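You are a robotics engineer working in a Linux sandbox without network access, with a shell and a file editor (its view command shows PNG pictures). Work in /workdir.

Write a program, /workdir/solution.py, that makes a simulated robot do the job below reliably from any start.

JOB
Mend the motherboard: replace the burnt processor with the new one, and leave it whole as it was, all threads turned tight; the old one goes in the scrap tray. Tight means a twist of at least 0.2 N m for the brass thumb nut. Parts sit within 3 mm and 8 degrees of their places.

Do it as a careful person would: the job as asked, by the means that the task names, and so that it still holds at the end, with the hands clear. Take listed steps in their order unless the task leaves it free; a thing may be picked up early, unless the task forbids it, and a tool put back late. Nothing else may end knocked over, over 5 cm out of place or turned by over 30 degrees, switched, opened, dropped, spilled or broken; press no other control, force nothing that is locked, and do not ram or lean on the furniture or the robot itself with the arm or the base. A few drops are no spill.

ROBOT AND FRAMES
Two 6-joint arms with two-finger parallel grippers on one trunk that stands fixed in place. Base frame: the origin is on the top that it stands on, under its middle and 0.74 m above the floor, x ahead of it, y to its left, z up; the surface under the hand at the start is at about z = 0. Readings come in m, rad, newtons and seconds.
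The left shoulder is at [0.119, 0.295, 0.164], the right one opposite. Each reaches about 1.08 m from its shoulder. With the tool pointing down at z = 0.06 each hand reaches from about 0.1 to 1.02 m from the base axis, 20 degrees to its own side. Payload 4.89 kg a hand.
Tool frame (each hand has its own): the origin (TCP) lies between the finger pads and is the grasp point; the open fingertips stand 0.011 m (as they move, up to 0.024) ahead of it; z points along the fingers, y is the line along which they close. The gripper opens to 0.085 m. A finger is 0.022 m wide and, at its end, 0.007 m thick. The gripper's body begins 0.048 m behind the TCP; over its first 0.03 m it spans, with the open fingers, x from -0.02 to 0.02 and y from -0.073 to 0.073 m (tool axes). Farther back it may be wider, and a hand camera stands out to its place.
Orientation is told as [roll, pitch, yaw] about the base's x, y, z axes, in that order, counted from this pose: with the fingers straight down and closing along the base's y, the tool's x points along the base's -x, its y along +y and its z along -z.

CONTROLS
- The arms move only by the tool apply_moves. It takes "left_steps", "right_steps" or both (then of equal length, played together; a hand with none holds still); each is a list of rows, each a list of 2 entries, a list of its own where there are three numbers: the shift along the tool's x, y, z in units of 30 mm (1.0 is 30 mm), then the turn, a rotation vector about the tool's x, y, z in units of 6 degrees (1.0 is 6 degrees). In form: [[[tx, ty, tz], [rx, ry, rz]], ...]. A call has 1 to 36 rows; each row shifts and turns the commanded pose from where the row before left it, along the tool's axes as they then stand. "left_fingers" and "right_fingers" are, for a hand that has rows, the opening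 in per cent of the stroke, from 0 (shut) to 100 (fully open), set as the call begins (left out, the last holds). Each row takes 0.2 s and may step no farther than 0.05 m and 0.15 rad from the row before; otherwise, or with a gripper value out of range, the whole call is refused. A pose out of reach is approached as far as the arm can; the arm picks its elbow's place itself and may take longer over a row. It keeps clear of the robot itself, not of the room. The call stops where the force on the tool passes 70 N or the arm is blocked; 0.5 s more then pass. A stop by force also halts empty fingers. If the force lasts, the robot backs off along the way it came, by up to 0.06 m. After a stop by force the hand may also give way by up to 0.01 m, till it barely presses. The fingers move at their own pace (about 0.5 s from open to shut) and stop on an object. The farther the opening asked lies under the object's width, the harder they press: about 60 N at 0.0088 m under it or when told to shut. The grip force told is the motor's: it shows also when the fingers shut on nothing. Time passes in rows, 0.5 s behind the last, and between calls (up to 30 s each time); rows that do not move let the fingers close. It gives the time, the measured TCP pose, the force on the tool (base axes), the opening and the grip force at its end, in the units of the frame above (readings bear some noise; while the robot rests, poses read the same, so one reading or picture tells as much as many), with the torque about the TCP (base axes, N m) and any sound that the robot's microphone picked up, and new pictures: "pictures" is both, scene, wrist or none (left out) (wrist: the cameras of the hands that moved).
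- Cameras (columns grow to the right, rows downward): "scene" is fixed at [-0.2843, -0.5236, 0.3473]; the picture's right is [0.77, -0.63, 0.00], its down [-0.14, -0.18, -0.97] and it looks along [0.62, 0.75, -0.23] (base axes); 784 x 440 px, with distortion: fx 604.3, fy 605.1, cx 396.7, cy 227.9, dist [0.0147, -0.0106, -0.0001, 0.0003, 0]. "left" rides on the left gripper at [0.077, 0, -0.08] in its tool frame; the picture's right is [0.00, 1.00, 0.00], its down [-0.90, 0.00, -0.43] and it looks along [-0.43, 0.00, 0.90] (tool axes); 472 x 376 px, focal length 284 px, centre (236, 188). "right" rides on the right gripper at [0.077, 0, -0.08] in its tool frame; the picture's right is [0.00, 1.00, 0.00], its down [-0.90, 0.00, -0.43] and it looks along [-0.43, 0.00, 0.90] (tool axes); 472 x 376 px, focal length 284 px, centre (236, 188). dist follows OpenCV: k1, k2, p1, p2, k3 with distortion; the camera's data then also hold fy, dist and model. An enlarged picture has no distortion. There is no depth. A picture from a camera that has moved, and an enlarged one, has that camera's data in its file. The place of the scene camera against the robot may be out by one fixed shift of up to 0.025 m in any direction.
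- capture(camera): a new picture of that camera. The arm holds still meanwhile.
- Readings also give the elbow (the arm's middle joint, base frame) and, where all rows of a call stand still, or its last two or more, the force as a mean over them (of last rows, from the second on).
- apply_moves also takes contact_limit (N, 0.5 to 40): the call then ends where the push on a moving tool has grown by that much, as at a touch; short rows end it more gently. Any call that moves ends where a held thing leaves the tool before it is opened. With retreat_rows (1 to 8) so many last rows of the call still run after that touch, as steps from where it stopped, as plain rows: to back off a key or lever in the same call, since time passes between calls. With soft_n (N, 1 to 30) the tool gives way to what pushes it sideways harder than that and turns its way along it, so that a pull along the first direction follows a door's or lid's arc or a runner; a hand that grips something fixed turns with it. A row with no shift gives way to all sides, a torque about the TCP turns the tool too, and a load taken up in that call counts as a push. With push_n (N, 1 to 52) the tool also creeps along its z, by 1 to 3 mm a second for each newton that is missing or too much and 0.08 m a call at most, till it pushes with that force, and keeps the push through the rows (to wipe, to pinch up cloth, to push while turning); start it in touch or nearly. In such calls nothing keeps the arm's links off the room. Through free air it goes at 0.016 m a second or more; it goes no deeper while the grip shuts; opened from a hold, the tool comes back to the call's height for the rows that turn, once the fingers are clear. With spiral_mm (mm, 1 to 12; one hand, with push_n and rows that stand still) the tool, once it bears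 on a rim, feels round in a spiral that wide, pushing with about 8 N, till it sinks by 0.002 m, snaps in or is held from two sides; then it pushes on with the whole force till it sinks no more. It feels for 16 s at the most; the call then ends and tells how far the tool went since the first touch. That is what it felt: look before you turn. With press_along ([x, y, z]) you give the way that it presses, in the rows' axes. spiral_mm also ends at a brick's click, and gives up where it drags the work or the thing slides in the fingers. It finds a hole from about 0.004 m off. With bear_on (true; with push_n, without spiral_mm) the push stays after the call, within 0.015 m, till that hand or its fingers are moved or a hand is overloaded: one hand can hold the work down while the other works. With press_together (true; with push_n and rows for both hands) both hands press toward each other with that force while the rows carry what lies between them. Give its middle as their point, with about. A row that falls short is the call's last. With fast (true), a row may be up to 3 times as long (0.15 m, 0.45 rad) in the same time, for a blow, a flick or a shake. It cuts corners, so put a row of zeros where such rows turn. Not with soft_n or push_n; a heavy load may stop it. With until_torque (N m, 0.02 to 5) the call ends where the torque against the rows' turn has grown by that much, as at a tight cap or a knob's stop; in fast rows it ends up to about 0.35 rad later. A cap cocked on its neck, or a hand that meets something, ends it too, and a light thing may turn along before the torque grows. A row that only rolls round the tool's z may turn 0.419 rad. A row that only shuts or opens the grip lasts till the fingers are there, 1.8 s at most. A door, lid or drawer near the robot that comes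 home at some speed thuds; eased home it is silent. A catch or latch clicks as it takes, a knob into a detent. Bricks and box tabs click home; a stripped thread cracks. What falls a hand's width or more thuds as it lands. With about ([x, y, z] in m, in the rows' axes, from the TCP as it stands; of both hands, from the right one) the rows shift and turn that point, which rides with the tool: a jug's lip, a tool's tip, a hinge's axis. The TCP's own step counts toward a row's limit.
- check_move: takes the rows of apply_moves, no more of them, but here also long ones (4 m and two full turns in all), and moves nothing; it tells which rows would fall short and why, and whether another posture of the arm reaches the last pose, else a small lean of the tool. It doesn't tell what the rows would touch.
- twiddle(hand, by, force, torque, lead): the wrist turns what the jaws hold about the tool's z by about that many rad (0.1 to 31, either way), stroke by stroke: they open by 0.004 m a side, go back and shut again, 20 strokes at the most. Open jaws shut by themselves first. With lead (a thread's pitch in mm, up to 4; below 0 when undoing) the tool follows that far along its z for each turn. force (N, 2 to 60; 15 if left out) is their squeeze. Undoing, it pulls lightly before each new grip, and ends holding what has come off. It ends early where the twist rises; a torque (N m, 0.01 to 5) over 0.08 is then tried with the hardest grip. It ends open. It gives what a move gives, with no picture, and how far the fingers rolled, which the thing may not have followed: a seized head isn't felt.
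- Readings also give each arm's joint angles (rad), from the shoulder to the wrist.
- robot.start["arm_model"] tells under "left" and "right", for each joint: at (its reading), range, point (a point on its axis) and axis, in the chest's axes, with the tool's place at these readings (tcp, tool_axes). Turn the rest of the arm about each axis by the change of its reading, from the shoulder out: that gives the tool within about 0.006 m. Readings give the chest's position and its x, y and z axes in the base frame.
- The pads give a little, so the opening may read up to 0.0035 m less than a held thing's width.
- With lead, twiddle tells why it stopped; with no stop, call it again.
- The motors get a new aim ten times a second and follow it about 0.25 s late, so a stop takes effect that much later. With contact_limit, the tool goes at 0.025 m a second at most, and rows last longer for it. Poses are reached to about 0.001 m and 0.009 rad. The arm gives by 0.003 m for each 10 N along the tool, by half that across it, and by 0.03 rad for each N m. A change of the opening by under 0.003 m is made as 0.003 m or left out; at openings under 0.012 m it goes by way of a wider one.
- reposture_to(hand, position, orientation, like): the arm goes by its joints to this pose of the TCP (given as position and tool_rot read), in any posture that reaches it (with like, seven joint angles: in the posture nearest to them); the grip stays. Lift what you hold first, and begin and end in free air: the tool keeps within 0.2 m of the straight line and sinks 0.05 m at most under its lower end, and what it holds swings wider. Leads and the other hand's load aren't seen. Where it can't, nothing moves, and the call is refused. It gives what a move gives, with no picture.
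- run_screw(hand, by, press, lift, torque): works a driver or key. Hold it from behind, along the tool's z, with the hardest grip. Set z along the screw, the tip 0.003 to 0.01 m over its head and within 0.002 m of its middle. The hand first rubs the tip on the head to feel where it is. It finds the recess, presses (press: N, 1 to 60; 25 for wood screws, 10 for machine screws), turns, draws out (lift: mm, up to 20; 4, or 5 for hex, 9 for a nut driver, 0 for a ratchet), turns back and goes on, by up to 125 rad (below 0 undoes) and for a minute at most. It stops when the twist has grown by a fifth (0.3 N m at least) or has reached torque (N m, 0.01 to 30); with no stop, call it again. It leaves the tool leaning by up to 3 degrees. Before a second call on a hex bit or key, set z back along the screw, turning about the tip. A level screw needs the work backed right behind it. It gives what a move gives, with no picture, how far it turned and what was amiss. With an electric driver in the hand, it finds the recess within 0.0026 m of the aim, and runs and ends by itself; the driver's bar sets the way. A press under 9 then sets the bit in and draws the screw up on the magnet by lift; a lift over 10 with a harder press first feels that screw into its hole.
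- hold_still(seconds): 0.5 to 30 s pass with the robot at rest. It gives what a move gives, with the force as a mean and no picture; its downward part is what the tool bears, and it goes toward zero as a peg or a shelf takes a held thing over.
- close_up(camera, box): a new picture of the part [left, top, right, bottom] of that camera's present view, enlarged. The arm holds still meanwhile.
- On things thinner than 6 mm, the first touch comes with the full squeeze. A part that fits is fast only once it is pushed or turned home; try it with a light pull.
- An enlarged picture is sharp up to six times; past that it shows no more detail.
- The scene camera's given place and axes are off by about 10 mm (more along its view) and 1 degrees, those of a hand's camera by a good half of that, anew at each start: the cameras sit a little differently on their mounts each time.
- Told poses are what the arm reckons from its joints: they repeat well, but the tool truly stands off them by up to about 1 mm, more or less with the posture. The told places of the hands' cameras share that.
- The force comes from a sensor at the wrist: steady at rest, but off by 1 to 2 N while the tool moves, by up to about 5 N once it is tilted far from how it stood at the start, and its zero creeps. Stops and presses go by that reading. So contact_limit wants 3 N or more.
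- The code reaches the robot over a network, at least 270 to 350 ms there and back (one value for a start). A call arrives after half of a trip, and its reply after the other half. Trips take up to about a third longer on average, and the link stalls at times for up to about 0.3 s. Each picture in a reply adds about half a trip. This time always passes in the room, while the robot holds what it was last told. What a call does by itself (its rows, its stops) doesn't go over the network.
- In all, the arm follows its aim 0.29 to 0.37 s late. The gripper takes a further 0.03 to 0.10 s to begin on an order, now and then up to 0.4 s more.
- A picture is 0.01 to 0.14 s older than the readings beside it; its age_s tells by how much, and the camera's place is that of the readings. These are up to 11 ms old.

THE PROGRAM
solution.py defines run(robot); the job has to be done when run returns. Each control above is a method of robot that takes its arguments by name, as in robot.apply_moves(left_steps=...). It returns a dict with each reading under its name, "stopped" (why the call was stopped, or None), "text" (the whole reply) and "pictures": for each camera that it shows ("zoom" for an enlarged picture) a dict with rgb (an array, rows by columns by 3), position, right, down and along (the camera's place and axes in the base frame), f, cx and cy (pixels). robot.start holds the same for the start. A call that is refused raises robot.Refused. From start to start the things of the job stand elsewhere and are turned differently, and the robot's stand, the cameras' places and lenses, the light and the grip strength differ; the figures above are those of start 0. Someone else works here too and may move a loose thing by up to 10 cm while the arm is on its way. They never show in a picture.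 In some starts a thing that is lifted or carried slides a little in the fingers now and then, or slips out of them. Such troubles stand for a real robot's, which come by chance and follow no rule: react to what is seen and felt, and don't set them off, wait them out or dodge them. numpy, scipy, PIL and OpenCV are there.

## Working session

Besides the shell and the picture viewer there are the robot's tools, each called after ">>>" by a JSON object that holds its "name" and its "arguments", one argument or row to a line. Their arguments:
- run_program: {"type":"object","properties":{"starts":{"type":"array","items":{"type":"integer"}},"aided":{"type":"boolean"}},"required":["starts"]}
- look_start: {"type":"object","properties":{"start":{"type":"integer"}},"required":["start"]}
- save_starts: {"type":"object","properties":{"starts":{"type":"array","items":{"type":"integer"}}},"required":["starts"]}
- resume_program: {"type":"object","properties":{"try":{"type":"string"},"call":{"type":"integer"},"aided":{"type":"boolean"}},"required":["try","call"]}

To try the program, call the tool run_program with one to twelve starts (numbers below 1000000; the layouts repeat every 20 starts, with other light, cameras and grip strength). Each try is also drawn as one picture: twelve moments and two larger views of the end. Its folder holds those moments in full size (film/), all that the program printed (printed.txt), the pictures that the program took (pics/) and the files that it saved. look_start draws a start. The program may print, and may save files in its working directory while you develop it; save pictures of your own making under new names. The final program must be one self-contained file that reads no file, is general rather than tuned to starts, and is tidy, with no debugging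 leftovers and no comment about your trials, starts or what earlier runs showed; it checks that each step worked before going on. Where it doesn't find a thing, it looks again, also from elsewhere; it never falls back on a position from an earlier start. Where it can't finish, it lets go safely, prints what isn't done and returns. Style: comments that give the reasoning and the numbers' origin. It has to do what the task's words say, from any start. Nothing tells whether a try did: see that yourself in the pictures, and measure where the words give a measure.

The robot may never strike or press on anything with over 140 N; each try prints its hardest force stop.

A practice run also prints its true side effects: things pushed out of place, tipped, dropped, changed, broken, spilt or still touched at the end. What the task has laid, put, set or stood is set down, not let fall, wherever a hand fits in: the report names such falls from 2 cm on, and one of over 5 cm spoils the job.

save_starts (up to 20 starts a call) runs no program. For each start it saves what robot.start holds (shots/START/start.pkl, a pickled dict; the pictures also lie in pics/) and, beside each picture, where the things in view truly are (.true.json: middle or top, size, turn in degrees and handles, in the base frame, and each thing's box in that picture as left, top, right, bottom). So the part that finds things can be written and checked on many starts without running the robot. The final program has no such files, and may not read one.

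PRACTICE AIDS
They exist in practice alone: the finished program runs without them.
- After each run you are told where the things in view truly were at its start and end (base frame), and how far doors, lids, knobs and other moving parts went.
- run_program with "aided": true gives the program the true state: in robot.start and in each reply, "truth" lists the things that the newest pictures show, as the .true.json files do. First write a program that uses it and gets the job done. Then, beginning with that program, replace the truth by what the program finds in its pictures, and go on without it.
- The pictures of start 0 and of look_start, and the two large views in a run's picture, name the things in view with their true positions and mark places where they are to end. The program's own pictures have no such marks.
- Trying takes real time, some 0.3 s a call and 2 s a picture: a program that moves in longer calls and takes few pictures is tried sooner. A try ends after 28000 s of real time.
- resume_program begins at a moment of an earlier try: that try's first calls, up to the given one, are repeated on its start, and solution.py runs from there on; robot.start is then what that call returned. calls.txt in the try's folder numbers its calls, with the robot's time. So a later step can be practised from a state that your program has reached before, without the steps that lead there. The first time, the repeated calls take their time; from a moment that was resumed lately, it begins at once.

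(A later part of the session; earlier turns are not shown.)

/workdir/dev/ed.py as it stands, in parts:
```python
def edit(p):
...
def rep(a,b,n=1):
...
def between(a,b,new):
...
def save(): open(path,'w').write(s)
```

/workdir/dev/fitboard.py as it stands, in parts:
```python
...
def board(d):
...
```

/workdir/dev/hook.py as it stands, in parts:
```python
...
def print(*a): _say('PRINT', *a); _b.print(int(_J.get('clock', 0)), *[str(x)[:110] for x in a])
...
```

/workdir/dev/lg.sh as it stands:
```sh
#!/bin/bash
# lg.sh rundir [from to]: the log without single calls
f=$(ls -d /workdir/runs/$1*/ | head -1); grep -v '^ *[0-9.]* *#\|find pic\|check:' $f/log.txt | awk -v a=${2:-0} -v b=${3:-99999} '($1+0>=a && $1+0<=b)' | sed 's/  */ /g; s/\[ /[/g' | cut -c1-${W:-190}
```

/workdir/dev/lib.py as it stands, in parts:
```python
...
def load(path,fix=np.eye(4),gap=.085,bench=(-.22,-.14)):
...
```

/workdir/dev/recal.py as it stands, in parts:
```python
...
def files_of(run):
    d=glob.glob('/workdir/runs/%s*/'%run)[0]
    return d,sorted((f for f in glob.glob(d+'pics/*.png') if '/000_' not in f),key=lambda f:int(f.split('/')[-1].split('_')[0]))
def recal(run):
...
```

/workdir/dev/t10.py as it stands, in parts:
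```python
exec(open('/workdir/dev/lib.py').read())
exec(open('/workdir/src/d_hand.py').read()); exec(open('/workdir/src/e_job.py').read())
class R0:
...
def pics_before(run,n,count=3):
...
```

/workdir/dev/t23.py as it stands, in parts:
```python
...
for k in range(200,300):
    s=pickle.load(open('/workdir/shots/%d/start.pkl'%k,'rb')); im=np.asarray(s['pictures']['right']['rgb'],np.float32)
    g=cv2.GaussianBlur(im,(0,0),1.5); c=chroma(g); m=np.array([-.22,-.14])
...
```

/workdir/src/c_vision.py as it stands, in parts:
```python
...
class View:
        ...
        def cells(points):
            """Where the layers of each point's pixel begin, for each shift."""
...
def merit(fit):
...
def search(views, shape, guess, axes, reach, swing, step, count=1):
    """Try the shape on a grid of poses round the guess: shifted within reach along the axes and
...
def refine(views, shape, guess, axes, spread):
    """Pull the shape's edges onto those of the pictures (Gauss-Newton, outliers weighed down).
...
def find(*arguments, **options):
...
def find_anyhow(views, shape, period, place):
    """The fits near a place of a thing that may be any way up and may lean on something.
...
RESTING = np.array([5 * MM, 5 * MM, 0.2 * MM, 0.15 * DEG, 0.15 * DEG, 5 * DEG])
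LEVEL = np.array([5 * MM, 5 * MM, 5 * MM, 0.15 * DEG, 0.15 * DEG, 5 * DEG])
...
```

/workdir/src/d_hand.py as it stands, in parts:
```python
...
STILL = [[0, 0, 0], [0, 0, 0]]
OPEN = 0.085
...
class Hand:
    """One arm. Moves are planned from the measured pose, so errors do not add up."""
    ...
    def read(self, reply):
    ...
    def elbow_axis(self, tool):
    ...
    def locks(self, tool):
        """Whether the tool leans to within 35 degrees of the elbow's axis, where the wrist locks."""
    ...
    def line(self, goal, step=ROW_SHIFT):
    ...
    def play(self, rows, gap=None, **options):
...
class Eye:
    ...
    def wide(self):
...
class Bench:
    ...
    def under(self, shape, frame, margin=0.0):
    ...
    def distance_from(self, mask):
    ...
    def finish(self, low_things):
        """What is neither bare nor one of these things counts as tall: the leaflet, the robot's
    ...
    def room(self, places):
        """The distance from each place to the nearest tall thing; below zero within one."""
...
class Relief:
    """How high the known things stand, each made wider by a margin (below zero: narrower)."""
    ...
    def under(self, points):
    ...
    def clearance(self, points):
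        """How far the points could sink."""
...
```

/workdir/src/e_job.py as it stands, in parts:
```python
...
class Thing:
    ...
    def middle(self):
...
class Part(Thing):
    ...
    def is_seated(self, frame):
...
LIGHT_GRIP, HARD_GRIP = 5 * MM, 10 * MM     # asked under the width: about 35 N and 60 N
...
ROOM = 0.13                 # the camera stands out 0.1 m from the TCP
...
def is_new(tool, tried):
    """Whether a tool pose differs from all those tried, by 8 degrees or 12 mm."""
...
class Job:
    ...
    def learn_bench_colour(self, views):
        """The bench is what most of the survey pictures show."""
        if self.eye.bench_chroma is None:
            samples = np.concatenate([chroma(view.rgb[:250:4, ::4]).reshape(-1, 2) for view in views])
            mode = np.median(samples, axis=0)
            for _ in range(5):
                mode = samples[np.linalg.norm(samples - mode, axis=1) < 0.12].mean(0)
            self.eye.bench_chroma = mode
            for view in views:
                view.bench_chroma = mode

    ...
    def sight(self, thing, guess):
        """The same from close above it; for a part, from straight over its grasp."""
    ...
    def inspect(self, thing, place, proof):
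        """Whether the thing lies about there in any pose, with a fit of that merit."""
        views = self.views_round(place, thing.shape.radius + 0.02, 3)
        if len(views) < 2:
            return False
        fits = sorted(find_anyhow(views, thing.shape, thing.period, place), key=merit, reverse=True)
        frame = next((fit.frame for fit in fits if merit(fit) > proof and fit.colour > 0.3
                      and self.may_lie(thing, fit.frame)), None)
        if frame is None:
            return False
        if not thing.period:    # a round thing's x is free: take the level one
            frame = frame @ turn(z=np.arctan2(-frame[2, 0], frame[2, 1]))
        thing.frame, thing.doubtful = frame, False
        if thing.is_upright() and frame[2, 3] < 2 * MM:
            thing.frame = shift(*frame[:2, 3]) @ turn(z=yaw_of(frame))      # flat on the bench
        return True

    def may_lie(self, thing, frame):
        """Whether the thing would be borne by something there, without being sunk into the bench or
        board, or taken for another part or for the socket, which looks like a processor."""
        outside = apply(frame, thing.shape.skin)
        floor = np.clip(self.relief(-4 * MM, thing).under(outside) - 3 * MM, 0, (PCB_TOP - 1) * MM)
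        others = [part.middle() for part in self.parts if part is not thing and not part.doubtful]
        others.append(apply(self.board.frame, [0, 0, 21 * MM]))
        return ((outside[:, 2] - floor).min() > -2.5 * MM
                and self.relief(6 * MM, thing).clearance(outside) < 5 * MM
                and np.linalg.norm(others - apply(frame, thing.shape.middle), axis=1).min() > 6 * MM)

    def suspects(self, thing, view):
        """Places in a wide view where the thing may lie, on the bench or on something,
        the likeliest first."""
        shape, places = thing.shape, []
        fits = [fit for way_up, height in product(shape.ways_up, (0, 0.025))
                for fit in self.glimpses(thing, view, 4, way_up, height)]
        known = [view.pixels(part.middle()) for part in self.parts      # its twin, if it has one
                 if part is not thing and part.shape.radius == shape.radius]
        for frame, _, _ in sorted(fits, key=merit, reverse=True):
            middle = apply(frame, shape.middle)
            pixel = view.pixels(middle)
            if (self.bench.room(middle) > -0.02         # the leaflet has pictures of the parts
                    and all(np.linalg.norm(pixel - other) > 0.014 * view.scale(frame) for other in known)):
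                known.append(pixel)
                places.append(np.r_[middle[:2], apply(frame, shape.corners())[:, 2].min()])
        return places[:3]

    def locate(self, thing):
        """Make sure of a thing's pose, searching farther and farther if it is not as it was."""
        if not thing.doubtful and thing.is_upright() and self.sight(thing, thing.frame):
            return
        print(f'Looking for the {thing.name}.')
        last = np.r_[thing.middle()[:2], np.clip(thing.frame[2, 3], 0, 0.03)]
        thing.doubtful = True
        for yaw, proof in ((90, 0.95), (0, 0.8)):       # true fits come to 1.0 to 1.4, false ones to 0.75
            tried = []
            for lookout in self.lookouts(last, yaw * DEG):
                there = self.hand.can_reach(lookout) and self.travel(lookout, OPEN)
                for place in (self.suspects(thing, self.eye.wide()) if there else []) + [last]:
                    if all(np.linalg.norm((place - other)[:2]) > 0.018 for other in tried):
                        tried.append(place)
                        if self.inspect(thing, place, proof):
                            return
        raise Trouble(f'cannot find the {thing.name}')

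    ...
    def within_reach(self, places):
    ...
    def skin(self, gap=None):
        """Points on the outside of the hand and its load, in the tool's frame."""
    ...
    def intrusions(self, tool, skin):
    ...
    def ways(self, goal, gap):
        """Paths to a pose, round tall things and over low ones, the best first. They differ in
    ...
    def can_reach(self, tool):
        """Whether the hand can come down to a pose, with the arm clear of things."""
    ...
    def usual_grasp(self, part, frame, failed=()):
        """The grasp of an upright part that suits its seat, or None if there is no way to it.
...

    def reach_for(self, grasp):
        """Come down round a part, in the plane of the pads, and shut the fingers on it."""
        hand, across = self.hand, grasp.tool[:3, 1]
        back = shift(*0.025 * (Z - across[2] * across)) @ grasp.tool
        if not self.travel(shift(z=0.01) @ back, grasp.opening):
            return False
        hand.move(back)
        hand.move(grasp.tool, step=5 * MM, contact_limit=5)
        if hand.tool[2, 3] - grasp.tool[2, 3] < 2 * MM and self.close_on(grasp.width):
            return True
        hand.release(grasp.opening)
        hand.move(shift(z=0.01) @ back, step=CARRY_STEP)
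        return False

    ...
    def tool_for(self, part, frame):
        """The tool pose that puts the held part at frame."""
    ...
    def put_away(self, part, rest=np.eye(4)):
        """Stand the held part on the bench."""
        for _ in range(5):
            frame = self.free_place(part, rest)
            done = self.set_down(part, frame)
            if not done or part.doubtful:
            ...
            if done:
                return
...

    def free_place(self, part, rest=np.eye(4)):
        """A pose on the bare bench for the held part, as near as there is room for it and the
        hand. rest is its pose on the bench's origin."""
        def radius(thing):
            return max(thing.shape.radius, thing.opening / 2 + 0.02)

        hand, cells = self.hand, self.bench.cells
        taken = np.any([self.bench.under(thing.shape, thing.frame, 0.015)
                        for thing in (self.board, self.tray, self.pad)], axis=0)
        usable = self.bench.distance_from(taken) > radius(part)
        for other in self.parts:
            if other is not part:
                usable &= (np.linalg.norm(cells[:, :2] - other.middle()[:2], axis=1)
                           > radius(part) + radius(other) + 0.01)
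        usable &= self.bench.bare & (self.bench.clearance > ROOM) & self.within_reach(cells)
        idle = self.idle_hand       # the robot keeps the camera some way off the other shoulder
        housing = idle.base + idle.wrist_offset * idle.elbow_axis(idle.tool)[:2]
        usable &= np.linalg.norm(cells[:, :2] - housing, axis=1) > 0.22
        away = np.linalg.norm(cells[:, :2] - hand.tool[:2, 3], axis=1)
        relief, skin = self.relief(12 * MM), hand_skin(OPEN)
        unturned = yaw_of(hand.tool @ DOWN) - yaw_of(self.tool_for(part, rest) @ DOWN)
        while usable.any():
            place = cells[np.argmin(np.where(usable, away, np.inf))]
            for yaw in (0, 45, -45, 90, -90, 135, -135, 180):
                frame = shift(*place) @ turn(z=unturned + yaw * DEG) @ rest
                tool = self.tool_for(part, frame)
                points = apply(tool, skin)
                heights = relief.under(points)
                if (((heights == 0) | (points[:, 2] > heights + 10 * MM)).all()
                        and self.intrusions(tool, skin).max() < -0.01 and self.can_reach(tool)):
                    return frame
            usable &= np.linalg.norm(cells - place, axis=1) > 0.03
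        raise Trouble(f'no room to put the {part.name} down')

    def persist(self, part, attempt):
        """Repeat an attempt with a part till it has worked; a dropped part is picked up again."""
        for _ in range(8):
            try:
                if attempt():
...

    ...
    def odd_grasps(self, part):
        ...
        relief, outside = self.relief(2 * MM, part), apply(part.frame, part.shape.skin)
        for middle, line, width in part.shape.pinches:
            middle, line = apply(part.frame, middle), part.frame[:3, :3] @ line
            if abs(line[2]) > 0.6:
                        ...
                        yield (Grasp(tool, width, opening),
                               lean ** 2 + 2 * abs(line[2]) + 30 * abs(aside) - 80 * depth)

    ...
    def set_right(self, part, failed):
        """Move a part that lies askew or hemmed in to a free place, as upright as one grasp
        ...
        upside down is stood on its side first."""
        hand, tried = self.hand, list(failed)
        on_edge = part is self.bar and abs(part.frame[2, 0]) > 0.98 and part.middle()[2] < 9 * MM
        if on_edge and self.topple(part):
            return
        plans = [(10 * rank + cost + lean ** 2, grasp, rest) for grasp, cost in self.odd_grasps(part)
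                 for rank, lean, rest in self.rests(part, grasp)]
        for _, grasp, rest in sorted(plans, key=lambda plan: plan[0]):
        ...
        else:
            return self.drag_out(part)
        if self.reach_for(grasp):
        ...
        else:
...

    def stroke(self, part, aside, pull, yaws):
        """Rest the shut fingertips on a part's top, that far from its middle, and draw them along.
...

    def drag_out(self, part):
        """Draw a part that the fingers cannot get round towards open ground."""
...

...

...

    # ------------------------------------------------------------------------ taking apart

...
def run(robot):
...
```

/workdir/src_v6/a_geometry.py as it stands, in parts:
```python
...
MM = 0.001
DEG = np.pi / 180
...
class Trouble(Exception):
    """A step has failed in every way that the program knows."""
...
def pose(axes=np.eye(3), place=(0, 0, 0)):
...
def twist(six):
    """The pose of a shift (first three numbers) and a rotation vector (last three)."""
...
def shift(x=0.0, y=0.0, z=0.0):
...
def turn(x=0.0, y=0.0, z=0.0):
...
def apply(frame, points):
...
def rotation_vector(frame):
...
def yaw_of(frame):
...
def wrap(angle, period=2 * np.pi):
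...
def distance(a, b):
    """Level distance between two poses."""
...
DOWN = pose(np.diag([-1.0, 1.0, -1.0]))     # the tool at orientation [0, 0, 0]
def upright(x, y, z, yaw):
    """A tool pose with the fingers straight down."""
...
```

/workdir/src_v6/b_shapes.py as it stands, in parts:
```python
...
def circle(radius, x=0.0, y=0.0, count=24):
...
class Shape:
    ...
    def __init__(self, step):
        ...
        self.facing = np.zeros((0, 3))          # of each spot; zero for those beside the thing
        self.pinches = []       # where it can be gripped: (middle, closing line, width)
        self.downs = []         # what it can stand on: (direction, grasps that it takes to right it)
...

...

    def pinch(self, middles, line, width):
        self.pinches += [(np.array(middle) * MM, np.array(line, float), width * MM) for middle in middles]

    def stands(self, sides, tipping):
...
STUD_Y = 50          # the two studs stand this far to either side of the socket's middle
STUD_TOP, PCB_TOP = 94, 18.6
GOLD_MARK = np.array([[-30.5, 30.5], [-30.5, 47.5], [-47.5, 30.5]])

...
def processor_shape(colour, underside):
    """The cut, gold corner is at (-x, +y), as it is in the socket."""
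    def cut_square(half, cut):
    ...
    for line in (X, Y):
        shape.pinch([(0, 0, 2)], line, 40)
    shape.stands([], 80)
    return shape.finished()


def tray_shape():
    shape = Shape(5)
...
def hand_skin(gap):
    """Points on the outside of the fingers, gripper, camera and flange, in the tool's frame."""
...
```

View /workdir/pics/m.png

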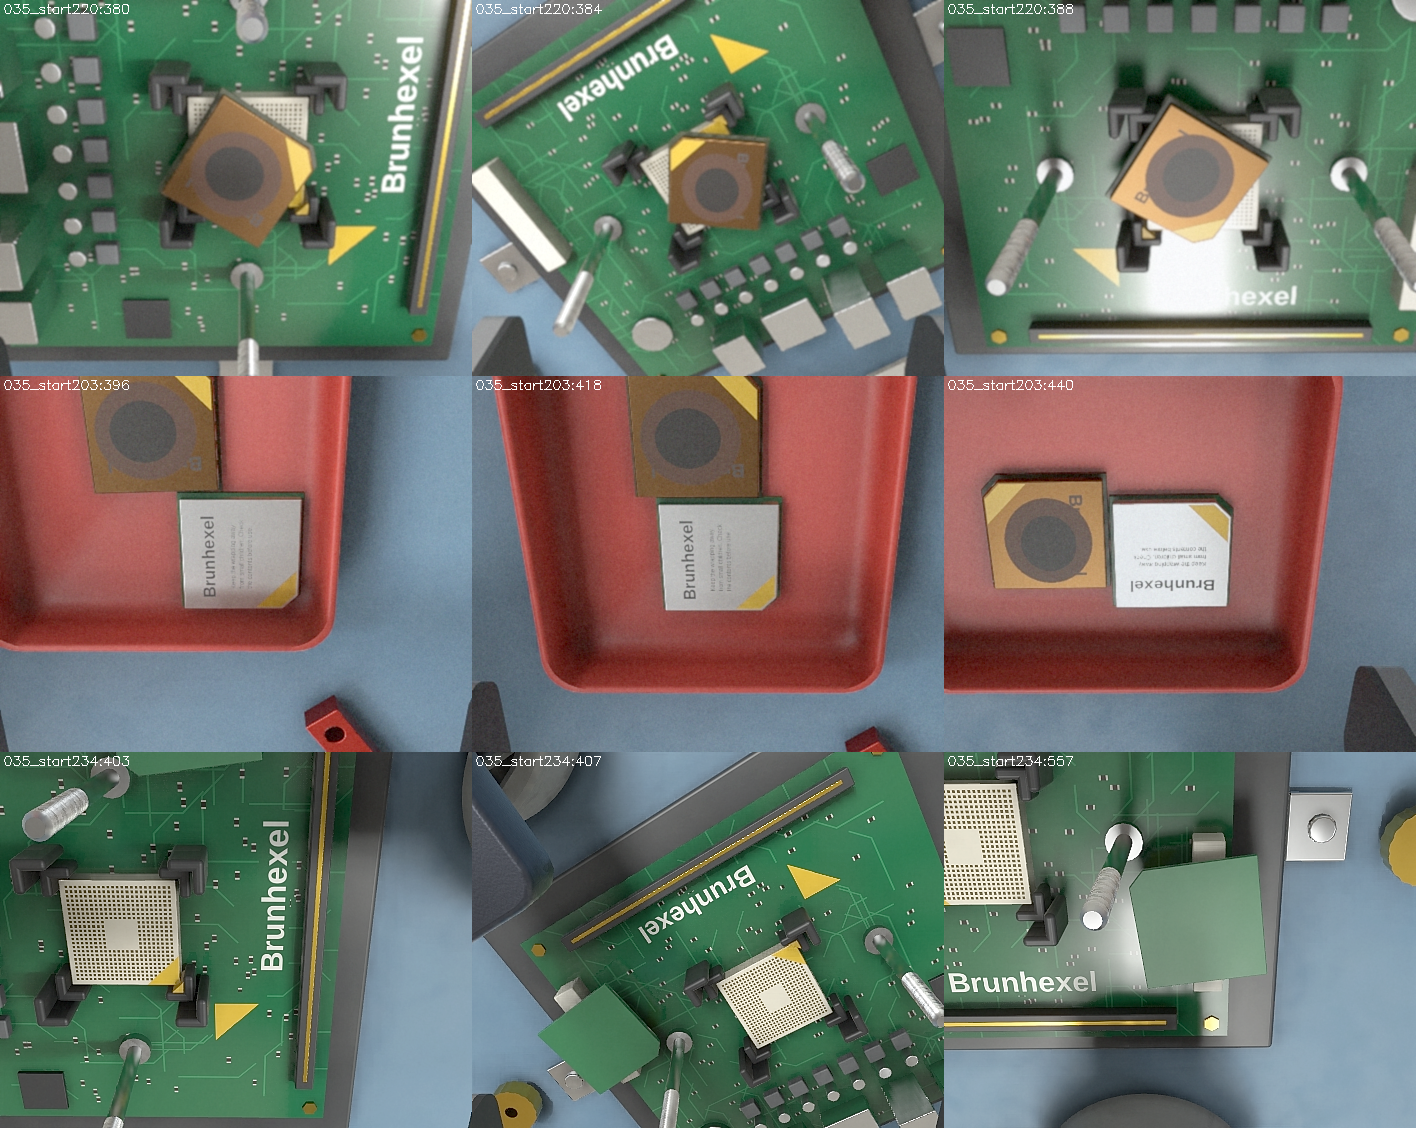

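```bash
cd /workdir; cat dev/mock.py | head -70; dev/lg.sh 035_start234 | grep "PLACE \[\|SIGHT\|CAL\|took" | cut -c1-130 | tail -32; grep "#1 \|#2 " runs/035_start234/log.txt | cut -c1-100; grep "^ *[0-9.]* *#59[6-9]" runs/035_start234/log.txt
```

```text
# a dry run against a fake robot, to catch typos: true poses are taken as believed
import sys,pickle,os; os.chdir('/tmp'); src=open('/workdir/solution.py').read(); exec(src)
st=pickle.load(open('/workdir/shots/4/start.pkl','rb'))
class R:
    Refused=KeyError
    def __init__(s):
        s.start=st; s.rep=dict(st); s.T={k:pose(Rotation.from_euler('xyz',st[k+'_tool_rot']).as_matrix(),st[k+'_position'])@DOWN for k in ('left','right')}; s.t=0
    def apply_moves(s,**k):
        for side in ('left','right'):
            rows=k.get(side+'_steps',[]); assert len(rows)<=36
            for a,b in rows:
                a,b=np.array(a)*.03,np.array(b)*6*DEG; assert np.linalg.norm(a)<=.05 and (np.linalg.norm(b)<=.15 or not any(b[:2])),(a,b)
                y0=yaw_of(s.T[side]@DOWN); s.T[side]=s.T[side]@twist(np.r_[a,b]); s.t+=.2
            s.t+=.9*bool(rows)
            s.rep[side+'_position']=s.T[side][:3,3]; s.rep[side+'_tool_rot']=Rotation.from_matrix((s.T[side]@DOWN)[:3,:3]).as_euler('xyz')
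            x,y=apply(s.T[side],[0,0,-.25])[:2]-[.06,-.42]
            if side=='right': s.rep['right_joint angles']=[0]*6+[wrap(np.arctan2(y,x)-.28-yaw_of(s.T[side]@DOWN))]
            if side+'_fingers' in k: s.rep[side+'_finger_gap']=k[side+'_fingers']*.00085+getattr(s,'squeeze',0); s.squeeze=0
        return dict(s.rep,stopped=None,text='',clock=s.t)
    def twiddle(s,**k): return dict(s.rep,stopped=None,text='torque asked for',clock=s.t)
    def check_move(s,**k): return dict(text='every row is in reach')
    def capture(s,**k): return dict(pictures={'right':st['pictures']['right']},text='')
    def close_up(s,**k): return dict(pictures={'zoom':st['pictures']['right']},text='')
r=R()
def find(views,shape,guess,*a,**k): return Fit(guess,1,1)
def refine(views,shape,guess,*a,**k): return Fit(guess,1,1)
def as_seen(v,s,f): return s
def survey(self):
    self.board.frame=shift(.165,.05); self.tray.frame=shift(.25,-.22)@turn(z=np.pi/2); self.pad.frame=shift(.063,-.121)@turn(z=.15); self.eye.bench_chroma=np.zeros(2)
    c=self.bench.cells; self.bench.bare=(c[:,0]>-.06)&(c[:,0]<.68)&(np.abs(c[:,1]-.05)<.7)&~((c[:,0]>.36)&(np.abs(c[:,1]-.13)<.21))&(np.linalg.norm(c[:,:2]-[.06,-.42],axis=1)>.09)&(np.linalg.norm(c[:,:2],axis=1)>.05)
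    self.bench.finish((self.board,self.tray,self.pad))
    for p in self.parts: p.seat=p.frame=self.board.frame@p.in_board
    self.new.frame=self.pad.frame@shift(z=.016)
Job.survey=survey
_c=Job.close_on
def close_on(self,w,sq=HARD_GRIP): r.squeeze=min(sq,w); return _c(self,w,sq)
Job.close_on=close_on
_J['truth']=[dict(name='fan nut bar sink new burnt',centre=[0,0,0],yaw=0)]
class _Robot(_Robot):
    def __getattr__(s,n):
        f=super().__getattr__(n)
        def g(**k):
            t=_J['truth']; x=f(**k); _J['truth']=t; return x
        return g
_start_number=lambda r:int(sys.argv[1])
run(r); print('done',r.t)
 92.5 SIGHT fan True [369.2 -250.6 -0.1][-0.1 0. -0. ] T [369 -251 15] y-90.0 t0
 193.6 PLACE [160. -100. 0.][0. 0. 0.2]
 207.4 SIGHT first thumb nut True [159.9 -100. 0. ][0. -0. 0.2] T [165 100 73] y-90.0 t0 [160 -101 8] y66.0 t0
 308.6 PLACE [250. -100. 0.][0. 0. 0.3]
 323.6 SIGHT second thumb nut True [249.8 -100. 0. ][0. 0. 0.3] T [250 -101 8] y71.0 t0 [160 -101 8] y66.0 t0
 328.8 SIGHT clamp bar True [164.6 50.2 55.8][0. -0. -0.4] T [165 50 60] y-90.0 t0
 340.6 PLACE [500. -270. 0.][0. 0. 0.1]
 372.9 INSPECT clamp bar True at [208. -72. 25.] pic 198 best mid [206.3 -68.7 16.3] tilt 11 col 0.98 met 0.94 t 4 took mid [206. 
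 396.7 PLACE [340. -380. 1.2][0. 0. 0.9]
 440.1 INSPECT clamp bar True at [339. -380. 0.] pic 228 best mid [339.7 -380.3 5.1] tilt 0 col 0.97 met 0.99 t 4 took mid [340. -
 464.0 PLACE [340. -380. 0.][0. 0. 0.7]
 474.9 SIGHT clamp bar True [340. -379.8 0.1][0. 0. 0.7] T 
 481.5 SIGHT heat sink True [164.5 50.3 31.8][0. 0. 0.2] T 
 492.6 PLACE [490. -270. 0.][0. 0. 0.3]
 512.2 SIGHT heat sink True [490.1 -270.4 0.1][0. 0. 0.3] T 
 517.8 SIGHT scrap tray True [249.9 -219.7 0. ][-0. -0. 90.] T 
 524.0 SIGHT burnt processor True [164.8 50.6 26. ][-0. 0. -0.3] T 
 547.4 SIGHT scrap tray True [250.1 -219.7 0.1][0. -0.1 90. ] T 
 575.8 INSPECT burnt processor True at [219. -75. 0.] pic 311 best mid [219.3 -75. 5.6] tilt 4 col 0.99 met 0.85 t 5 took mid [219
 598.4 PLACE [460. -380. 0.7][-0. -0. 45.2]
 638.4 INSPECT burnt processor True at [460. -380. 0.] pic 341 best mid [459.8 -380.3 2.7] tilt 0 col 1.00 met 0.91 t 5 took mid [
 668.6 SIGHT scrap tray True [249.7 -219.6 -0.1][0. -0.1 90. ] T 
 683.3 SIGHT scrap tray True [249.9 -219.8 0.1][0.1 -0.2 90. ] T 
 689.6 SIGHT burnt processor True [250.1 -219.7 3.9][-0. -0. 89.9] T 
 695.6 SIGHT new processor True [35.1 -174. 16. ][0. 0.2 23.3] T 
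 767.8 INSPECT new processor True at [125. 45. 25.] pic 411 best mid [151.8 52.4 31.8] tilt 60 col 0.68 met 0.62 t 5 took mid [157
 841.5 INSPECT new processor True at [125. 54. 25.] pic 445 best mid [156.3 53.3 39.4] tilt 53 col 0.66 met 0.63 t 5 took mid [156
1069.9 INSPECT new processor True at [139. -19. 25.] pic 557 best mid [141.2 -23.6 32.5] tilt 180 col 0.43 met 0.94 t 5 took mid [
1090.4 PLACE [460. -380. 8.][-11. 179.7 0. ]
1131.7 INSPECT new processor True at [461. -380. 0.] pic 589 best mid [460.7 -379.4 3.1] tilt 180 col 1.00 met 0.86 t 4 took mid [
1147.7 PLACE [431.8 -457.7 21.1][76.8 -26.4 -31.4]
1155.3 PLACE [421.8 -497.7 21.1][76.8 -26.3 -31.4]
   1.5    #1 apply   [ 546.7 -401.4  304.3] [-0.1 -0.1  0. ] F [-0.1, 0.1, 0.1] Mz -0.01 gap 85.2 0.
   3.7    #2 apply   [ 546.7 -401.3  304.3] [-0.1 -0.1  0. ] F [-0.1, -0.2, -0.1] Mz -0.01 gap 85.2 
1147.7    #596 apply 4  [ 459.9 -376.6   38.1] [ -0.5 -30.  -82.7] F [-0.4, -1.3, -1.5] Mz 0.0 gap 39.9 39.8 
1155.3    #599 apply 29  [ 445.1 -441.3   45.5] [-0.2  0.  52.2] F [-0.4, -0.2, -0.6] Mz 0.01 gap 39.9 38.7 
```

```bash
cd /workdir; cat > dev/state.py <<'E'
"""a Job on a fake robot with a run's bench map"""
import os,sys,pickle,glob,time
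exec(''.join(open(f).read() for f in sorted(glob.glob('/workdir/src/[a-z]_*.py'))))
np.set_printoptions(precision=3,suppress=True,linewidth=170)
def six(T): return '%s %s'%(np.round(T[:3,3]*1e3,1),np.round(rotation_vector(T)/DEG,1))
class R:
    Refused=KeyError
    def __init__(s,k):
        st=pickle.load(open('/workdir/shots/%d/start.pkl'%(k%20),'rb'))
        s.start=st; s.rep=dict(st); s.T={k:pose(Rotation.from_euler('xyz',st[k+'_tool_rot']).as_matrix(),st[k+'_position'])@DOWN for k in ('left','right')}; s.t=0; s.log=[]
    def apply_moves(s,**k):
        for side in ('left','right'):
            rows=k.get(side+'_steps',[]); assert len(rows)<=36
            for a,b in rows:
                s.T[side]=s.T[side]@twist(np.r_[np.array(a)*.03,np.array(b)*6*DEG])
            s.rep[side+'_position']=s.T[side][:3,3]; s.rep[side+'_tool_rot']=Rotation.from_matrix((s.T[side]@DOWN)[:3,:3]).as_euler('xyz')
            x,y=apply(s.T[side],[0,0,-.242])[:2]-[.06,-.42]
            if side=='right': s.rep['right_joint angles']=[0]*6+[wrap(np.arctan2(y,x)-np.arcsin(min(.134/np.hypot(x,y),1))-yaw_of(s.T[side]@DOWN))]
            if side+'_fingers' in k: s.rep[side+'_finger_gap']=k[side+'_fingers']*.00085+getattr(s,'squeeze',0)
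        return dict(s.rep,stopped=None,text='')
    def check_move(s,**k): return dict(text='every row is in reach')
_close=Job.close_on
def _close2(self,w,sq=HARD_GRIP): self.robot.squeeze=min(sq,w); r=_close(self,w,sq); return r
Job.close_on=_close2
_rel=Hand.release
def _rel2(self,g): self.robot.squeeze=0; _rel(self,g)
Hand.release=_rel2
def F(x,y,z=0,yaw=0): return shift(x*MM,y*MM,z*MM)@turn(z=yaw*DEG)
def job(run,tray,pad,**frames):
    d=glob.glob('/workdir/runs/%s*/'%run)[0]; r=R(int(run.split('start')[1])); j=Job(r)
    j.board.frame=np.load(d+'cal.npz')['b']; j.tray.frame=tray; j.pad.frame=pad
    j.bench.bare=cv2.imread(d+'map.png')[...,0].ravel()>0; j.bench.finish((j.board,j.tray,j.pad))
    for p in j.parts: p.seat=p.frame=j.board.frame@p.in_board
    j.new.frame=pad@shift(z=.016)
    for n,f in frames.items(): (j.nuts[int(n[-1])] if n.startswith('nut') else getattr(j,n)).frame=f
    r.T['left']=upright(.45,.2,.5,0); j.idle_hand.play([STILL]); put(j,upright(.3,-.2,.2,90*DEG)); return j
def put(j,T): j.robot.T['right']=T; j.hand.play([STILL])
def trace(*names):
    for n in names:
        def mk(n,f):
            def g(self,*a,**k):
                t=time.process_time(); r=f(self,*a,**k)
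                show=lambda x: six(x) if isinstance(x,np.ndarray) and x.shape==(4,4) else six(x.tool@DOWN)+' w%.0f'%(x.width*1e3) if isinstance(x,Grasp) else getattr(x,'name',x)
                print('  ',n,*[show(x) for x in a if not isinstance(x,list)],'->',show(r),'%.1fs'%(time.process_time()-t)); return r
            return g
        setattr(Job,n,mk(n,getattr(Job,n)))
E
cat > dev/t25.py <<'E'
exec(open('/workdir/dev/state.py').read())
j=job('035_start234',F(250,-220,0,90),F(35,-174,0,23),fan=F(369,-250),nut0=F(160,-100),nut1=F(250,-100),bar=F(340,-380),sink=F(490,-270),old=F(250,-220,4,90),new=F(461,-379,6,7)@turn(y=np.pi))
trace('free_place','travel','reach_for')
_w=Job.ways
put(j,upright(.46,-.38,.11,-90*DEG))
try: j.set_right(j.new,[])
except Trouble as e: print(e)
goal=pose(Rotation.from_rotvec(np.array([-31.7,64.9,45.3])*DEG).as_matrix(),[.4444,-.4415,.0381])@DOWN
put(j,upright(.445,-.441,.0455,52.2*DEG)); j.hand.load=j.new
for T in j.hand.line(goal): print(six(T@DOWN),j.intrusions(T,j.skin()),j.hand.locks(T))
print(len(list(j.ways(goal,None))))
E
python3 dev/t25.py
```

```text
   travel [ 454.7 -379.8   60.5] [ -8.5 139.8   3.1] 0.052000000000000005 -> True 0.1s
   reach_for [ 454.7 -379.8   25.5] [  2.4 -39.9   6.7] w40 -> True 0.1s
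   free_place new processor [ 2.8 -0.  20.8] [  0. -70.  -0.] -> [ 421.7 -467.8   20.8] [ 31.6 -64.9  45.2] 0.1s
   travel [ 434.4 -451.6   38.1] [  49.4 -101.3   34.6] -> False 0.6s
   free_place new processor [ 2.8 -0.  20.8] [  0. -70.  -0.] -> [ 431.7 -507.8   20.8] [ 31.6 -64.9  45.2] 0.0s
   travel [ 444.4 -491.6   38.1] [  49.4 -101.3   34.6] -> False 0.5s
   free_place new processor [ 2.8 -0.  20.8] [  0. -70.  -0.] -> [ 391.7 -497.8   20.8] [ 31.6 -64.9  45.2] 0.0s
   travel [ 404.4 -481.6   38.1] [  49.4 -101.3   34.6] -> True 0.1s
[ 444.9 -441.1   44.7] [-3.5  7.2 52.1] [-0.02 -0.02] False
[ 444.9 -441.1   43.9] [-7.1 14.5 51.9] [-0.02 -0.02] False
[ 444.8 -441.2   43. ] [-10.6  21.7  51.4] [-0.02 -0.02] False
[ 444.7 -441.2   42.2] [-14.1  28.9  50.8] [-0.02 -0.02] False
[ 444.7 -441.3   41.4] [-17.7  36.1  50.1] [-0.02 -0.02] False
[ 444.6 -441.3   40.6] [-21.2  43.4  49.2] [-0.02 -0.02] False
[ 444.5 -441.4   39.7] [-24.7  50.6  48. ] [-0.02  -0.009] False
[ 444.5 -441.4   38.9] [-28.2  57.7  46.8] [-0.02   0.001] False
[ 444.4 -441.5   38.1] [-31.7  64.9  45.3] [-0.02  -0.015] False
0
```

```bash
cd /workdir; cat > /tmp/e3.py <<'E'
exec(open('/workdir/dev/ed.py').read())
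edit('src/b_shapes.py') if 'def pinch' in open('/workdir/src/b_shapes.py').read() else edit('src/a_geometry.py')
rep("# where it can be gripped: (middle, closing line, width)","# where it can be gripped: (middle, closing line, width, drawback)")
rep('''    def pinch(self, middles, line, width):
        self.pinches += [(np.array(middle) * MM, np.array(line, float), width * MM) for middle in middles]
''','''    def pinch(self, middles, line, width, drawback=0):
        self.pinches += [(np.array(middle) * MM, np.array(line), width * MM, drawback) for middle in middles]
''')
rep('''        shape.pinch([(0, 0, 2)], line, 40)
''','''        shape.pinch([(0, 0, 2)], line, 40)
    for angle in (35, 45, 55, 125, 135, 145):       # turned between the guides, only its corners are free
        line = turn(z=angle * DEG)[:3, 0]
        extent = cut_square(20, 5.5) @ line[:2]
        shape.pinch([line * (extent.max() + extent.min()) / 2 + 2 * Z], line, np.ptp(extent), drawback=4)
''')
save()
edit('src/e_job.py')
rep('''        for middle, line, width in part.shape.pinches:
''','''        for middle, line, width, drawback in part.shape.pinches:
''')
rep('''                               lean ** 2 + 2 * abs(line[2]) + 30 * abs(aside) - 80 * depth)''',
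'''                               drawback + lean ** 2 + 2 * abs(line[2]) + 30 * abs(aside) - 80 * depth)''')
# decoy
rep('''        fits = sorted(find_anyhow(views, thing.shape, thing.period, place), key=merit, reverse=True)
        frame = next((fit.frame for fit in fits if merit(fit) > proof and fit.colour > 0.3
                      and self.may_lie(thing, fit.frame)), None)
        if frame is None:
            return False
''','''        # The bare socket looks like a processor, so a fit that overlaps it has to be the better one.
        socket = find(views, thing.shape, self.board.frame @ shift(z=SOCKET_FOOT * MM), [2 * MM] * 3,
                      (0, 0, 0), 1 * MM, LEVEL, count=1)
        fits = [fit for fit in find_anyhow(views, thing.shape, thing.period, place)
                if merit(fit) > proof and fit.colour > 0.3 and self.may_lie(thing, fit.frame)
                and (merit(fit) > merit(socket) + 0.06 or distance(fit.frame, socket.frame) > 0.03)]
        if not fits:
            return False
        frame = max(fits, key=merit).frame
''')
between("    def may_lie(","    def suspects(",'''    def may_lie(self, thing, frame):
        """Whether the thing would be borne by something there, without being sunk into the bench or
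        board, or taken for another part. Loose things may have given way to it."""
        outside = apply(frame, thing.shape.skin)
        floor = np.clip(Relief([self.board], -4 * MM).under(outside) - 3 * MM, 0, (PCB_TOP - 1) * MM)
        others = [part.middle() for part in self.parts if part is not thing and not part.doubtful]
        return ((outside[:, 2] - floor).min() > -2.5 * MM
                and self.relief(6 * MM, thing).clearance(outside) < 5 * MM
                and all(np.linalg.norm(other - apply(frame, thing.shape.middle)) > 6 * MM for other in others))

''')
rep('''        thing.doubtful = True
        for yaw, proof''','''        thing.doubtful = True

        def farness(place):     # of a place that a picture suggests, against the last known one
            return place is last or 2 * (np.linalg.norm((place - last)[:2]) > 0.04 and likely_near)

        for yaw, proof''') if 0 else None
between("    def free_place(","    def persist(",'''    def free_place(self, part, rest=np.eye(4)):
        """A pose on the bare bench for the held part, as near as there is room for it and the
        hand. rest is its pose on the bench's origin."""
        def radius(thing):
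            return max(thing.shape.radius, thing.opening / 2 + 0.02)

        def away(place):
            return np.linalg.norm(bench.cells[:, :2] - place[:2], axis=1)

        hand, idle, bench = self.hand, self.idle_hand, self.bench
        taken = np.any([bench.under(thing.shape, thing.frame, 0.015)
                        for thing in (self.board, self.tray, self.pad)], axis=0)
        # The robot keeps its hand some way off the other arm's shoulder.
        spare = [bench.distance_from(taken) - radius(part), bench.clearance - ROOM,
                 away(idle.base + idle.wrist_offset * idle.elbow_axis(idle.tool)[:2]) - 0.22]
        spare += [away(other.middle()) - radius(part) - radius(other) - 0.01
                  for other in self.parts if other is not part]
        # On a crowded bench a tighter place has to do: a centimetre less counts as 0.5 m of way.
        cost = away(hand.tool[:3, 3]) - 50 * np.minimum(spare, 0).sum(0)
        usable = bench.bare & self.within_reach(bench.cells) & (np.min(spare, axis=0) > -0.05)
        relief, skin = self.relief(12 * MM), np.r_[hand_skin(OPEN), self.skin()]
        unturned = yaw_of(hand.tool @ DOWN) - yaw_of(self.tool_for(part, rest) @ DOWN)
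        while usable.any():
            place = bench.cells[np.argmin(np.where(usable, cost, np.inf))]
            for yaw in (0, 45, -45, 90, -90, 135, -135, 180):
                frame = shift(*place) @ turn(z=unturned + yaw * DEG) @ rest
                tool = self.tool_for(part, frame)
                points = apply(tool, skin)
                heights = relief.under(points)
                if (((heights == 0) | (points[:, 2] > heights + 10 * MM)).all()
                        and self.intrusions(tool, skin).max() < -0.01 and self.can_reach(tool)):
                    return frame
            usable &= away(place) > 0.03
        raise Trouble(f'no room to put the {part.name} down')

''')
rep('''        for _ in range(5):
            frame = self.free_place(part, rest)''','''        for _ in range(8):
            frame = self.free_place(part, rest)''')
save()
edit('src/b_shapes.py')
rep("STUD_TOP, PCB_TOP = 94, 18.6\n","STUD_TOP, PCB_TOP, SOCKET_FOOT = 94, 18.6, 20.5\n")
save()
E
grep -n "def pinch\|STUD_TOP, PCB" src/*.py; python3 /tmp/e3.py; python3 dev/t25.py | head -12
```

```text
src/b_shapes.py:110:    def pinch(self, middles, line, width):
src/b_shapes.py:139:STUD_TOP, PCB_TOP = 94, 18.6
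   travel [ 454.7 -379.8   60.5] [ -8.5 139.8   3.1] 0.052000000000000005 -> True 0.1s
   reach_for [ 454.7 -379.8   25.5] [  2.4 -39.9   6.7] w40 -> True 0.1s
   free_place new processor [ 2.8 -0.  20.8] [  0. -70.  -0.] -> [ 421.7 -467.8   20.8] [ 31.6 -64.9  45.2] 0.1s
   travel [ 434.4 -451.6   38.1] [  49.4 -101.3   34.6] -> False 0.6s
   free_place new processor [ 2.8 -0.  20.8] [  0. -70.  -0.] -> [ 431.7 -507.8   20.8] [ 31.6 -64.9  45.2] 0.0s
   travel [ 444.4 -491.6   38.1] [  49.4 -101.3   34.6] -> False 0.5s
   free_place new processor [ 2.8 -0.  20.8] [  0. -70.  -0.] -> [ 391.7 -497.8   20.8] [ 31.6 -64.9  45.2] 0.0s
   travel [ 404.4 -481.6   38.1] [  49.4 -101.3   34.6] -> True 0.1s
[ 444.9 -441.1   44.7] [-3.5  7.2 52.1] [-0.02 -0.02] False
[ 444.9 -441.1   43.9] [-7.1 14.5 51.9] [-0.02 -0.02] False
[ 444.8 -441.2   43. ] [-10.6  21.7  51.4] [-0.02 -0.02] False
[ 444.7 -441.2   42.2] [-14.1  28.9  50.8] [-0.02 -0.02] False
```

```bash
cd /workdir; cat > /tmp/e4.py <<'E'
exec(open('/workdir/dev/ed.py').read())
edit('src/e_job.py')
rep('''        socket = find(views, thing.shape, self.board.frame @ shift(z=SOCKET_FOOT * MM), [2 * MM] * 3,
                      (0, 0, 0), 1 * MM, LEVEL, count=1)
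''','''        socket = refine(views, thing.shape, self.board.frame @ shift(z=SOCKET_FOOT * MM), np.eye(3), RESTING)
''')
rep('''        others = [part.middle() for part in self.parts if part is not thing and not part.doubtful]
        return ((outside[:, 2] - floor).min() > -2.5 * MM
                and self.relief(6 * MM, thing).clearance(outside) < 5 * MM
                and all(np.linalg.norm(other - apply(frame, thing.shape.middle)) > 6 * MM for other in others))
''','''        others = [part.middle() for part in self.parts if part is not thing and not part.doubtful]
        others.append(apply(self.board.frame, [0, 0, SOCKET_FOOT * MM]))
        return ((outside[:, 2] - floor).min() > -2.5 * MM
                and self.relief(6 * MM, thing).clearance(outside) < 5 * MM
                and np.linalg.norm(others - apply(frame, thing.shape.middle), axis=1).min() > 6 * MM)
''')
rep("board, or taken for another part. Loose things may have given way to it.","board, or taken for another part or the socket. Loose things may have given way to it.")
rep('''        thing.doubtful = True
        for yaw, proof''','''        near = 0.04 if thing.doubtful else np.inf       # what fell lies near; what was moved, anywhere
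        thing.doubtful = True

        def rank(place):
            return 1 if place is last else 2 * (np.linalg.norm((place - last)[:2]) > near)

        for yaw, proof''')
rep('''                for place in (self.suspects(thing, self.eye.wide()) if there else []) + [last]:
''','''                places = self.suspects(thing, self.eye.wide()) if there else []
                for place in sorted(places + [last], key=rank):
''')
rep('''        hand, tried = self.hand, list(failed)
        on_edge''','''        hand, tried = self.hand, list(failed)
        for other in self.parts:        # it may have pushed its neighbours aside
            gap = np.linalg.norm(other.middle() - part.middle()) - other.shape.radius - part.shape.radius
            if other is not part and gap < 0.01 and not other.is_seated(other.frame):
                self.sight(other, other.frame)
        on_edge''')
rep("            return self.drag_out(part)","            return self.drag_out(part, failed)")
between("    def drag_out(","    # ------------------------------------------------------------------------ taking apart",'''    def drag_out(self, part, failed):
        """Draw a part that the fingers cannot get round towards open ground, by a way not yet tried."""
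        relief, outside = self.relief(14 * MM, part), apply(part.frame, part.shape.skin)

        def crowding(pull):
            return (relief.under(outside + pull).mean() + 0.1 * np.linalg.norm(pull)
                    + 0.3 * max(ROOM - self.bench.room(part.middle() + pull), 0)
                    + (not is_new(shift(*part.middle() + pull), failed)))

        pull = min((np.r_[pull, 0] for reach in (0.015, 0.03) for pull in circle(reach, count=16)),
                   key=crowding)
        failed.append(shift(*part.middle() + pull))
        if not self.stroke(part, 0, pull, np.array([90, 0, 180, -90]) * DEG):
            raise Trouble(f'cannot reach the {part.name}')

''')
save()
E
python3 /tmp/e4.py; cat > dev/t26.py <<'E'
exec(open('/workdir/dev/recal.py').read())
sh=processor_shape('grey','green'); import re
def socket(vs):
    f=refine(vs,sh,vs[0].board@shift(z=SOCKET_FOOT*MM),np.eye(3),RESTING); return f
for r,n in (('035_start234',399),('035_start234',411),('035_start234',445),('035_start234',467),('035_start234',479),('035_start203',472)):
    vs=[pic(r,m) for m in pics_before(r,n)]; f=socket(vs); print('empty',r,n,six(f.frame),'%.2f %.2f merit %.2f'%(f.colour,f.met,merit(f)))
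for d in sorted(glob.glob('/workdir/runs/028*/')+glob.glob('/workdir/runs/035*/')):
    r=d.split('/')[-2]; last=None
    for l in open(d+'log.txt'):
        m=re.search(r'#(\d+) close_up',l)
        if m: last=int(m[1])
        if 'MISFIT new' in l:
            vs=[pic(r,m) for m in pics_before(r,last,2)]; f=socket(vs)
            b=max(find_anyhow(vs,sh,2*np.pi,apply(vs[0].board,[0,0,.025])),key=merit)
            print('seated',r,six(f.frame),'%.2f %.2f merit %.2f'%(f.colour,f.met,merit(f)),'| best',six(b.frame),'%.2f'%merit(b))
E
python3 dev/t26.py
```

```text
empty 035_start234 399 [164.65  50.3   20.51] [-0.02  0.02  0.01] 0.59 0.73 merit 1.03
empty 035_start234 411 [164.73  50.47  20.66] [ 0.02 -0.06 -0.06] 0.67 0.78 merit 1.11
empty 035_start234 445 [164.79  50.51  20.63] [-0.02 -0.05 -0.03] 0.63 0.75 merit 1.07
empty 035_start234 467 [164.8   50.48  20.59] [-0.02  0.01  0.02] 0.54 0.75 merit 1.02
empty 035_start234 479 [164.77  50.5   20.66] [ 0.01  0.02 -0.05] 0.63 0.75 merit 1.06
empty 035_start203 472 [164.86  50.57  20.71] [-0.02 -0.02 -0.26] 0.58 0.69 merit 0.98
seated 028_start40 [164.99 149.67  20.65] [-0.01  0.01 -0.28] 0.77 0.47 merit 0.86 | best [164.39 149.6   25.2 ] [-0.02 -0.    0.02] 1.32
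seated 028_start43 [165.37  50.37  20.59] [0.01 0.02 0.27] 0.65 0.48 merit 0.80 | best [165.01  50.86  25.89] [-0.01 -0.    0.23] 1.31
seated 028_start46 [166.6   49.21  20.54] [-0.   -0.01 -0.12] 0.61 0.50 merit 0.80 | best [166.06  49.87  25.79] [-0.03 -0.01 -0.21] 1.29
seated 028_start49 [165.81 150.1   20.55] [-0.01  0.01 -1.61] 0.78 0.45 merit 0.84 | best [165.56 150.08  26.16] [-0.01  0.    0.46] 1.30
seated 028_start55 [165.05 150.67  20.61] [0.   0.02 0.03] 0.78 0.48 merit 0.87 | best [164.62 150.1   25.51] [0.   0.03 0.2 ] 1.29
seated 028_start57 [164.54 150.17  20.54] [0.   0.01 0.18] 0.75 0.47 merit 0.85 | best [165.09 150.6   25.35] [ 0.   -0.01 -0.04] 1.31
seated 035_start217 [164.38 149.56  20.72] [-0.01  0.01 -0.36] 0.77 0.46 merit 0.84 | best [164.84 149.76  25.56] [-0.01 -0.    0.05] 1.31
seated 035_start276 [165.27  99.06  20.59] [ 0.   -0.02 -0.18] 0.77 0.45 merit 0.83 | best [165.72  99.25  25.67] [-0.03  0.    0.  ] 1.29
```

```bash
cd /workdir; dev/lg.sh 035_start203 | grep "SIGHT" | cut -c1-90 | tail -14;  dev/lg.sh 035_start220 | grep "SIGHT" | cut -c1-90 | tail -9; cat > dev/t27.py <<'E'
exec(open('/workdir/dev/recal.py').read())
r='035_start220'; vs=[pic(r,m) for m in pics_before(r,388)]; sh=processor_shape('brown','olive')
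f220=max(find_anyhow(vs,sh,2*np.pi,np.array([.168,.156,.025])),key=merit).frame
r='035_start295'; vs=[pic(r,m) for m in pics_before(r,479)]; sh=processor_shape('grey','green')
f295=max(find_anyhow(vs,sh,2*np.pi,np.array([.116,-.012,0])),key=merit).frame
exec(open('/workdir/dev/state.py').read())
Job.sight=lambda *a:True
trace('free_place','reach_for','stroke')
print(220)
j=job('035_start220',F(250,-120,0,90),F(105,-71,0,35),fan=F(360,-100),nut0=F(400,-330),nut1=F(480,-100),bar=F(290,-260,0,-43),sink=F(410,-199),old=f220)
j.set_right(j.old,[])
print(295)
j=job('035_start295',F(250,-120,0,90),F(119,-68,0,27),fan=F(290,-261),nut0=F(401,-250),nut1=F(191,-1),bar=F(510,-280),sink=F(381,-391,0,-33),old=F(250,-119,4,90),new=f295)
j.set_right(j.new,[])
print(203)
for new in (F(275.7,-258.1,4,180),F(251.7,-242.7,4,180)):
    j=job('035_start203',F(250,-220,0,90),F(68,-111,0,0),fan=F(250,230),nut0=F(260,-101),nut1=F(170,-101),bar=F(350,-300),sink=F(460,-401),old=F(244,-202,4,90),new=new)
    print(j.usual_grasp(j.new,j.new.frame)); j.set_right(j.new,[])
E
python3 dev/t27.py
```

```text
 63.5 SIGHT fan True [164.6 50.9 67.9][-0.1 0. -0. ] T [165 50 83] y-90.0 t0
 89.2 SIGHT fan True [250. 230.5 -0.1][-0.1 -0. -0.1] T [250 230 15] y-90.0 t0
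 197.8 SIGHT first thumb nut True [170.1 -100.1 0. ][0. 0. 0.] T [165 100 73] y-90.0 t0 [1
 373.2 SIGHT second thumb nut True [259.8 -99.9 0. ][0. -0. 0.2] T [260 -101 8] y-137.0 t0
 378.1 SIGHT clamp bar True [164.6 50.5 55.7][0. -0. -0.1] T [165 50 60] y-90.0 t0
 515.3 SIGHT clamp bar True [340.1 -369.1 0.1][0.1 0. 36.7] T [340 -369 5] y-53.0 t0
 521.7 SIGHT heat sink True [161.4 50.6 31.9][0.1 -0. 0.2] T [165 50 44] y-90.0 t0
 552.9 SIGHT heat sink True [460.2 -400.5 0.1][0. -0. 0.2] T [460 -401 13] y-90.0 t0
 558.8 SIGHT scrap tray True [249.9 -219.3 0.1][-0. 0. -89.9] T [250 -219 13] y-90.0 t0
 564.4 SIGHT burnt processor True [164.5 50.5 26. ][-0. 0. -90.2] T [165 50 29] y-90.0 t0
 627.3 SIGHT scrap tray True [250.2 -219. -0.1][-0.1 0.1 -89.8] T [250 -219 13] y-90.0 t0
 641.3 SIGHT scrap tray True [249.6 -218.7 0.2][-0.1 0. -89.8] T [250 -219 13] y-90.0 t0
 647.5 SIGHT burnt processor True [250. -219.2 3.9][-0. 0. -90.] T [250 -220 7] y-180.0 t0
 653.6 SIGHT new processor True [67.4 -110.3 16.2][0. 0.1 -3.1] T [68 -111 19] y-93.0 t0
 254.8 SIGHT first thumb nut True [220.4 -9.4 0. ][0. -0. 0.2] T [165 200 73] y-90.0 t0 [2
 442.6 SIGHT second thumb nut True [490.2 -80.7 0. ][0. -0. 0.2] T [490 -81 8] y45.0 t0 [2
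 449.1 SIGHT clamp bar True [165.3 149.7 55.7][-0. 0. -0.2] T [165 150 60] y-90.0 t0
 579.8 SIGHT clamp bar True [290.3 -260.1 -0.1][-0. 0. -43.5] T [290 -260 5] y-133.0 t180
 586.1 SIGHT heat sink True [165.2 149.8 31.9][0.1 -0. 0.1] T [165 150 44] y-90.0 t0
 616.0 SIGHT heat sink True [410.5 -199.4 0.1][0. -0. 0.2] T [410 -199 13] y-90.0 t0
 621.2 SIGHT scrap tray True [250.1 -120. -0. ][-0.3 0.2 89.9] T [250 -120 13] y-90.0 t0
 627.2 SIGHT burnt processor True [165.5 149.7 26. ][-0. -0. -0.3] T [165 150 29] y-90.0 t
 648.8 SIGHT scrap tray True [250.2 -120.3 0.1][-0.3 0.2 89.9] T [250 -120 13] y-90.0 t0
220
   stroke burnt processor 0 [-0.025  0.017  0.   ] [ 1.571  0.     3.142 -1.571] -> True 0.0s
295
   reach_for [115.1 -13.5  26.2] [ -4.5  -9.8 -68.5] w40 -> True 0.0s
   free_place new processor [ 0. -0.  2.] [ 0.  0. 90.] -> [ 150. -150.    2.] [  0.    0.  -68.7] 0.0s
203
None
   stroke new processor 0 [-0.025  0.017  0.   ] [ 1.571  0.     3.142 -1.571] -> True 0.0s
Grasp(tool=array([[ 0.   ,  1.   ,  0.   ,  0.252],
       [ 1.   , -0.   ,  0.   , -0.243],
       [ 0.   ,  0.   , -1.   ,  0.027],
       [ 0.   ,  0.   ,  0.   ,  1.   ]]), width=0.04, opening=0.052000000000000005)
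   reach_for [ 251.7 -242.7   28.6] [ 0.  0. 90.] w40 -> True 0.0s
   free_place new processor [0. 0. 0.] [ 0.  0. 90.] -> [ 350. -420.    0.] [  0.   0. 180.] 0.0s
```

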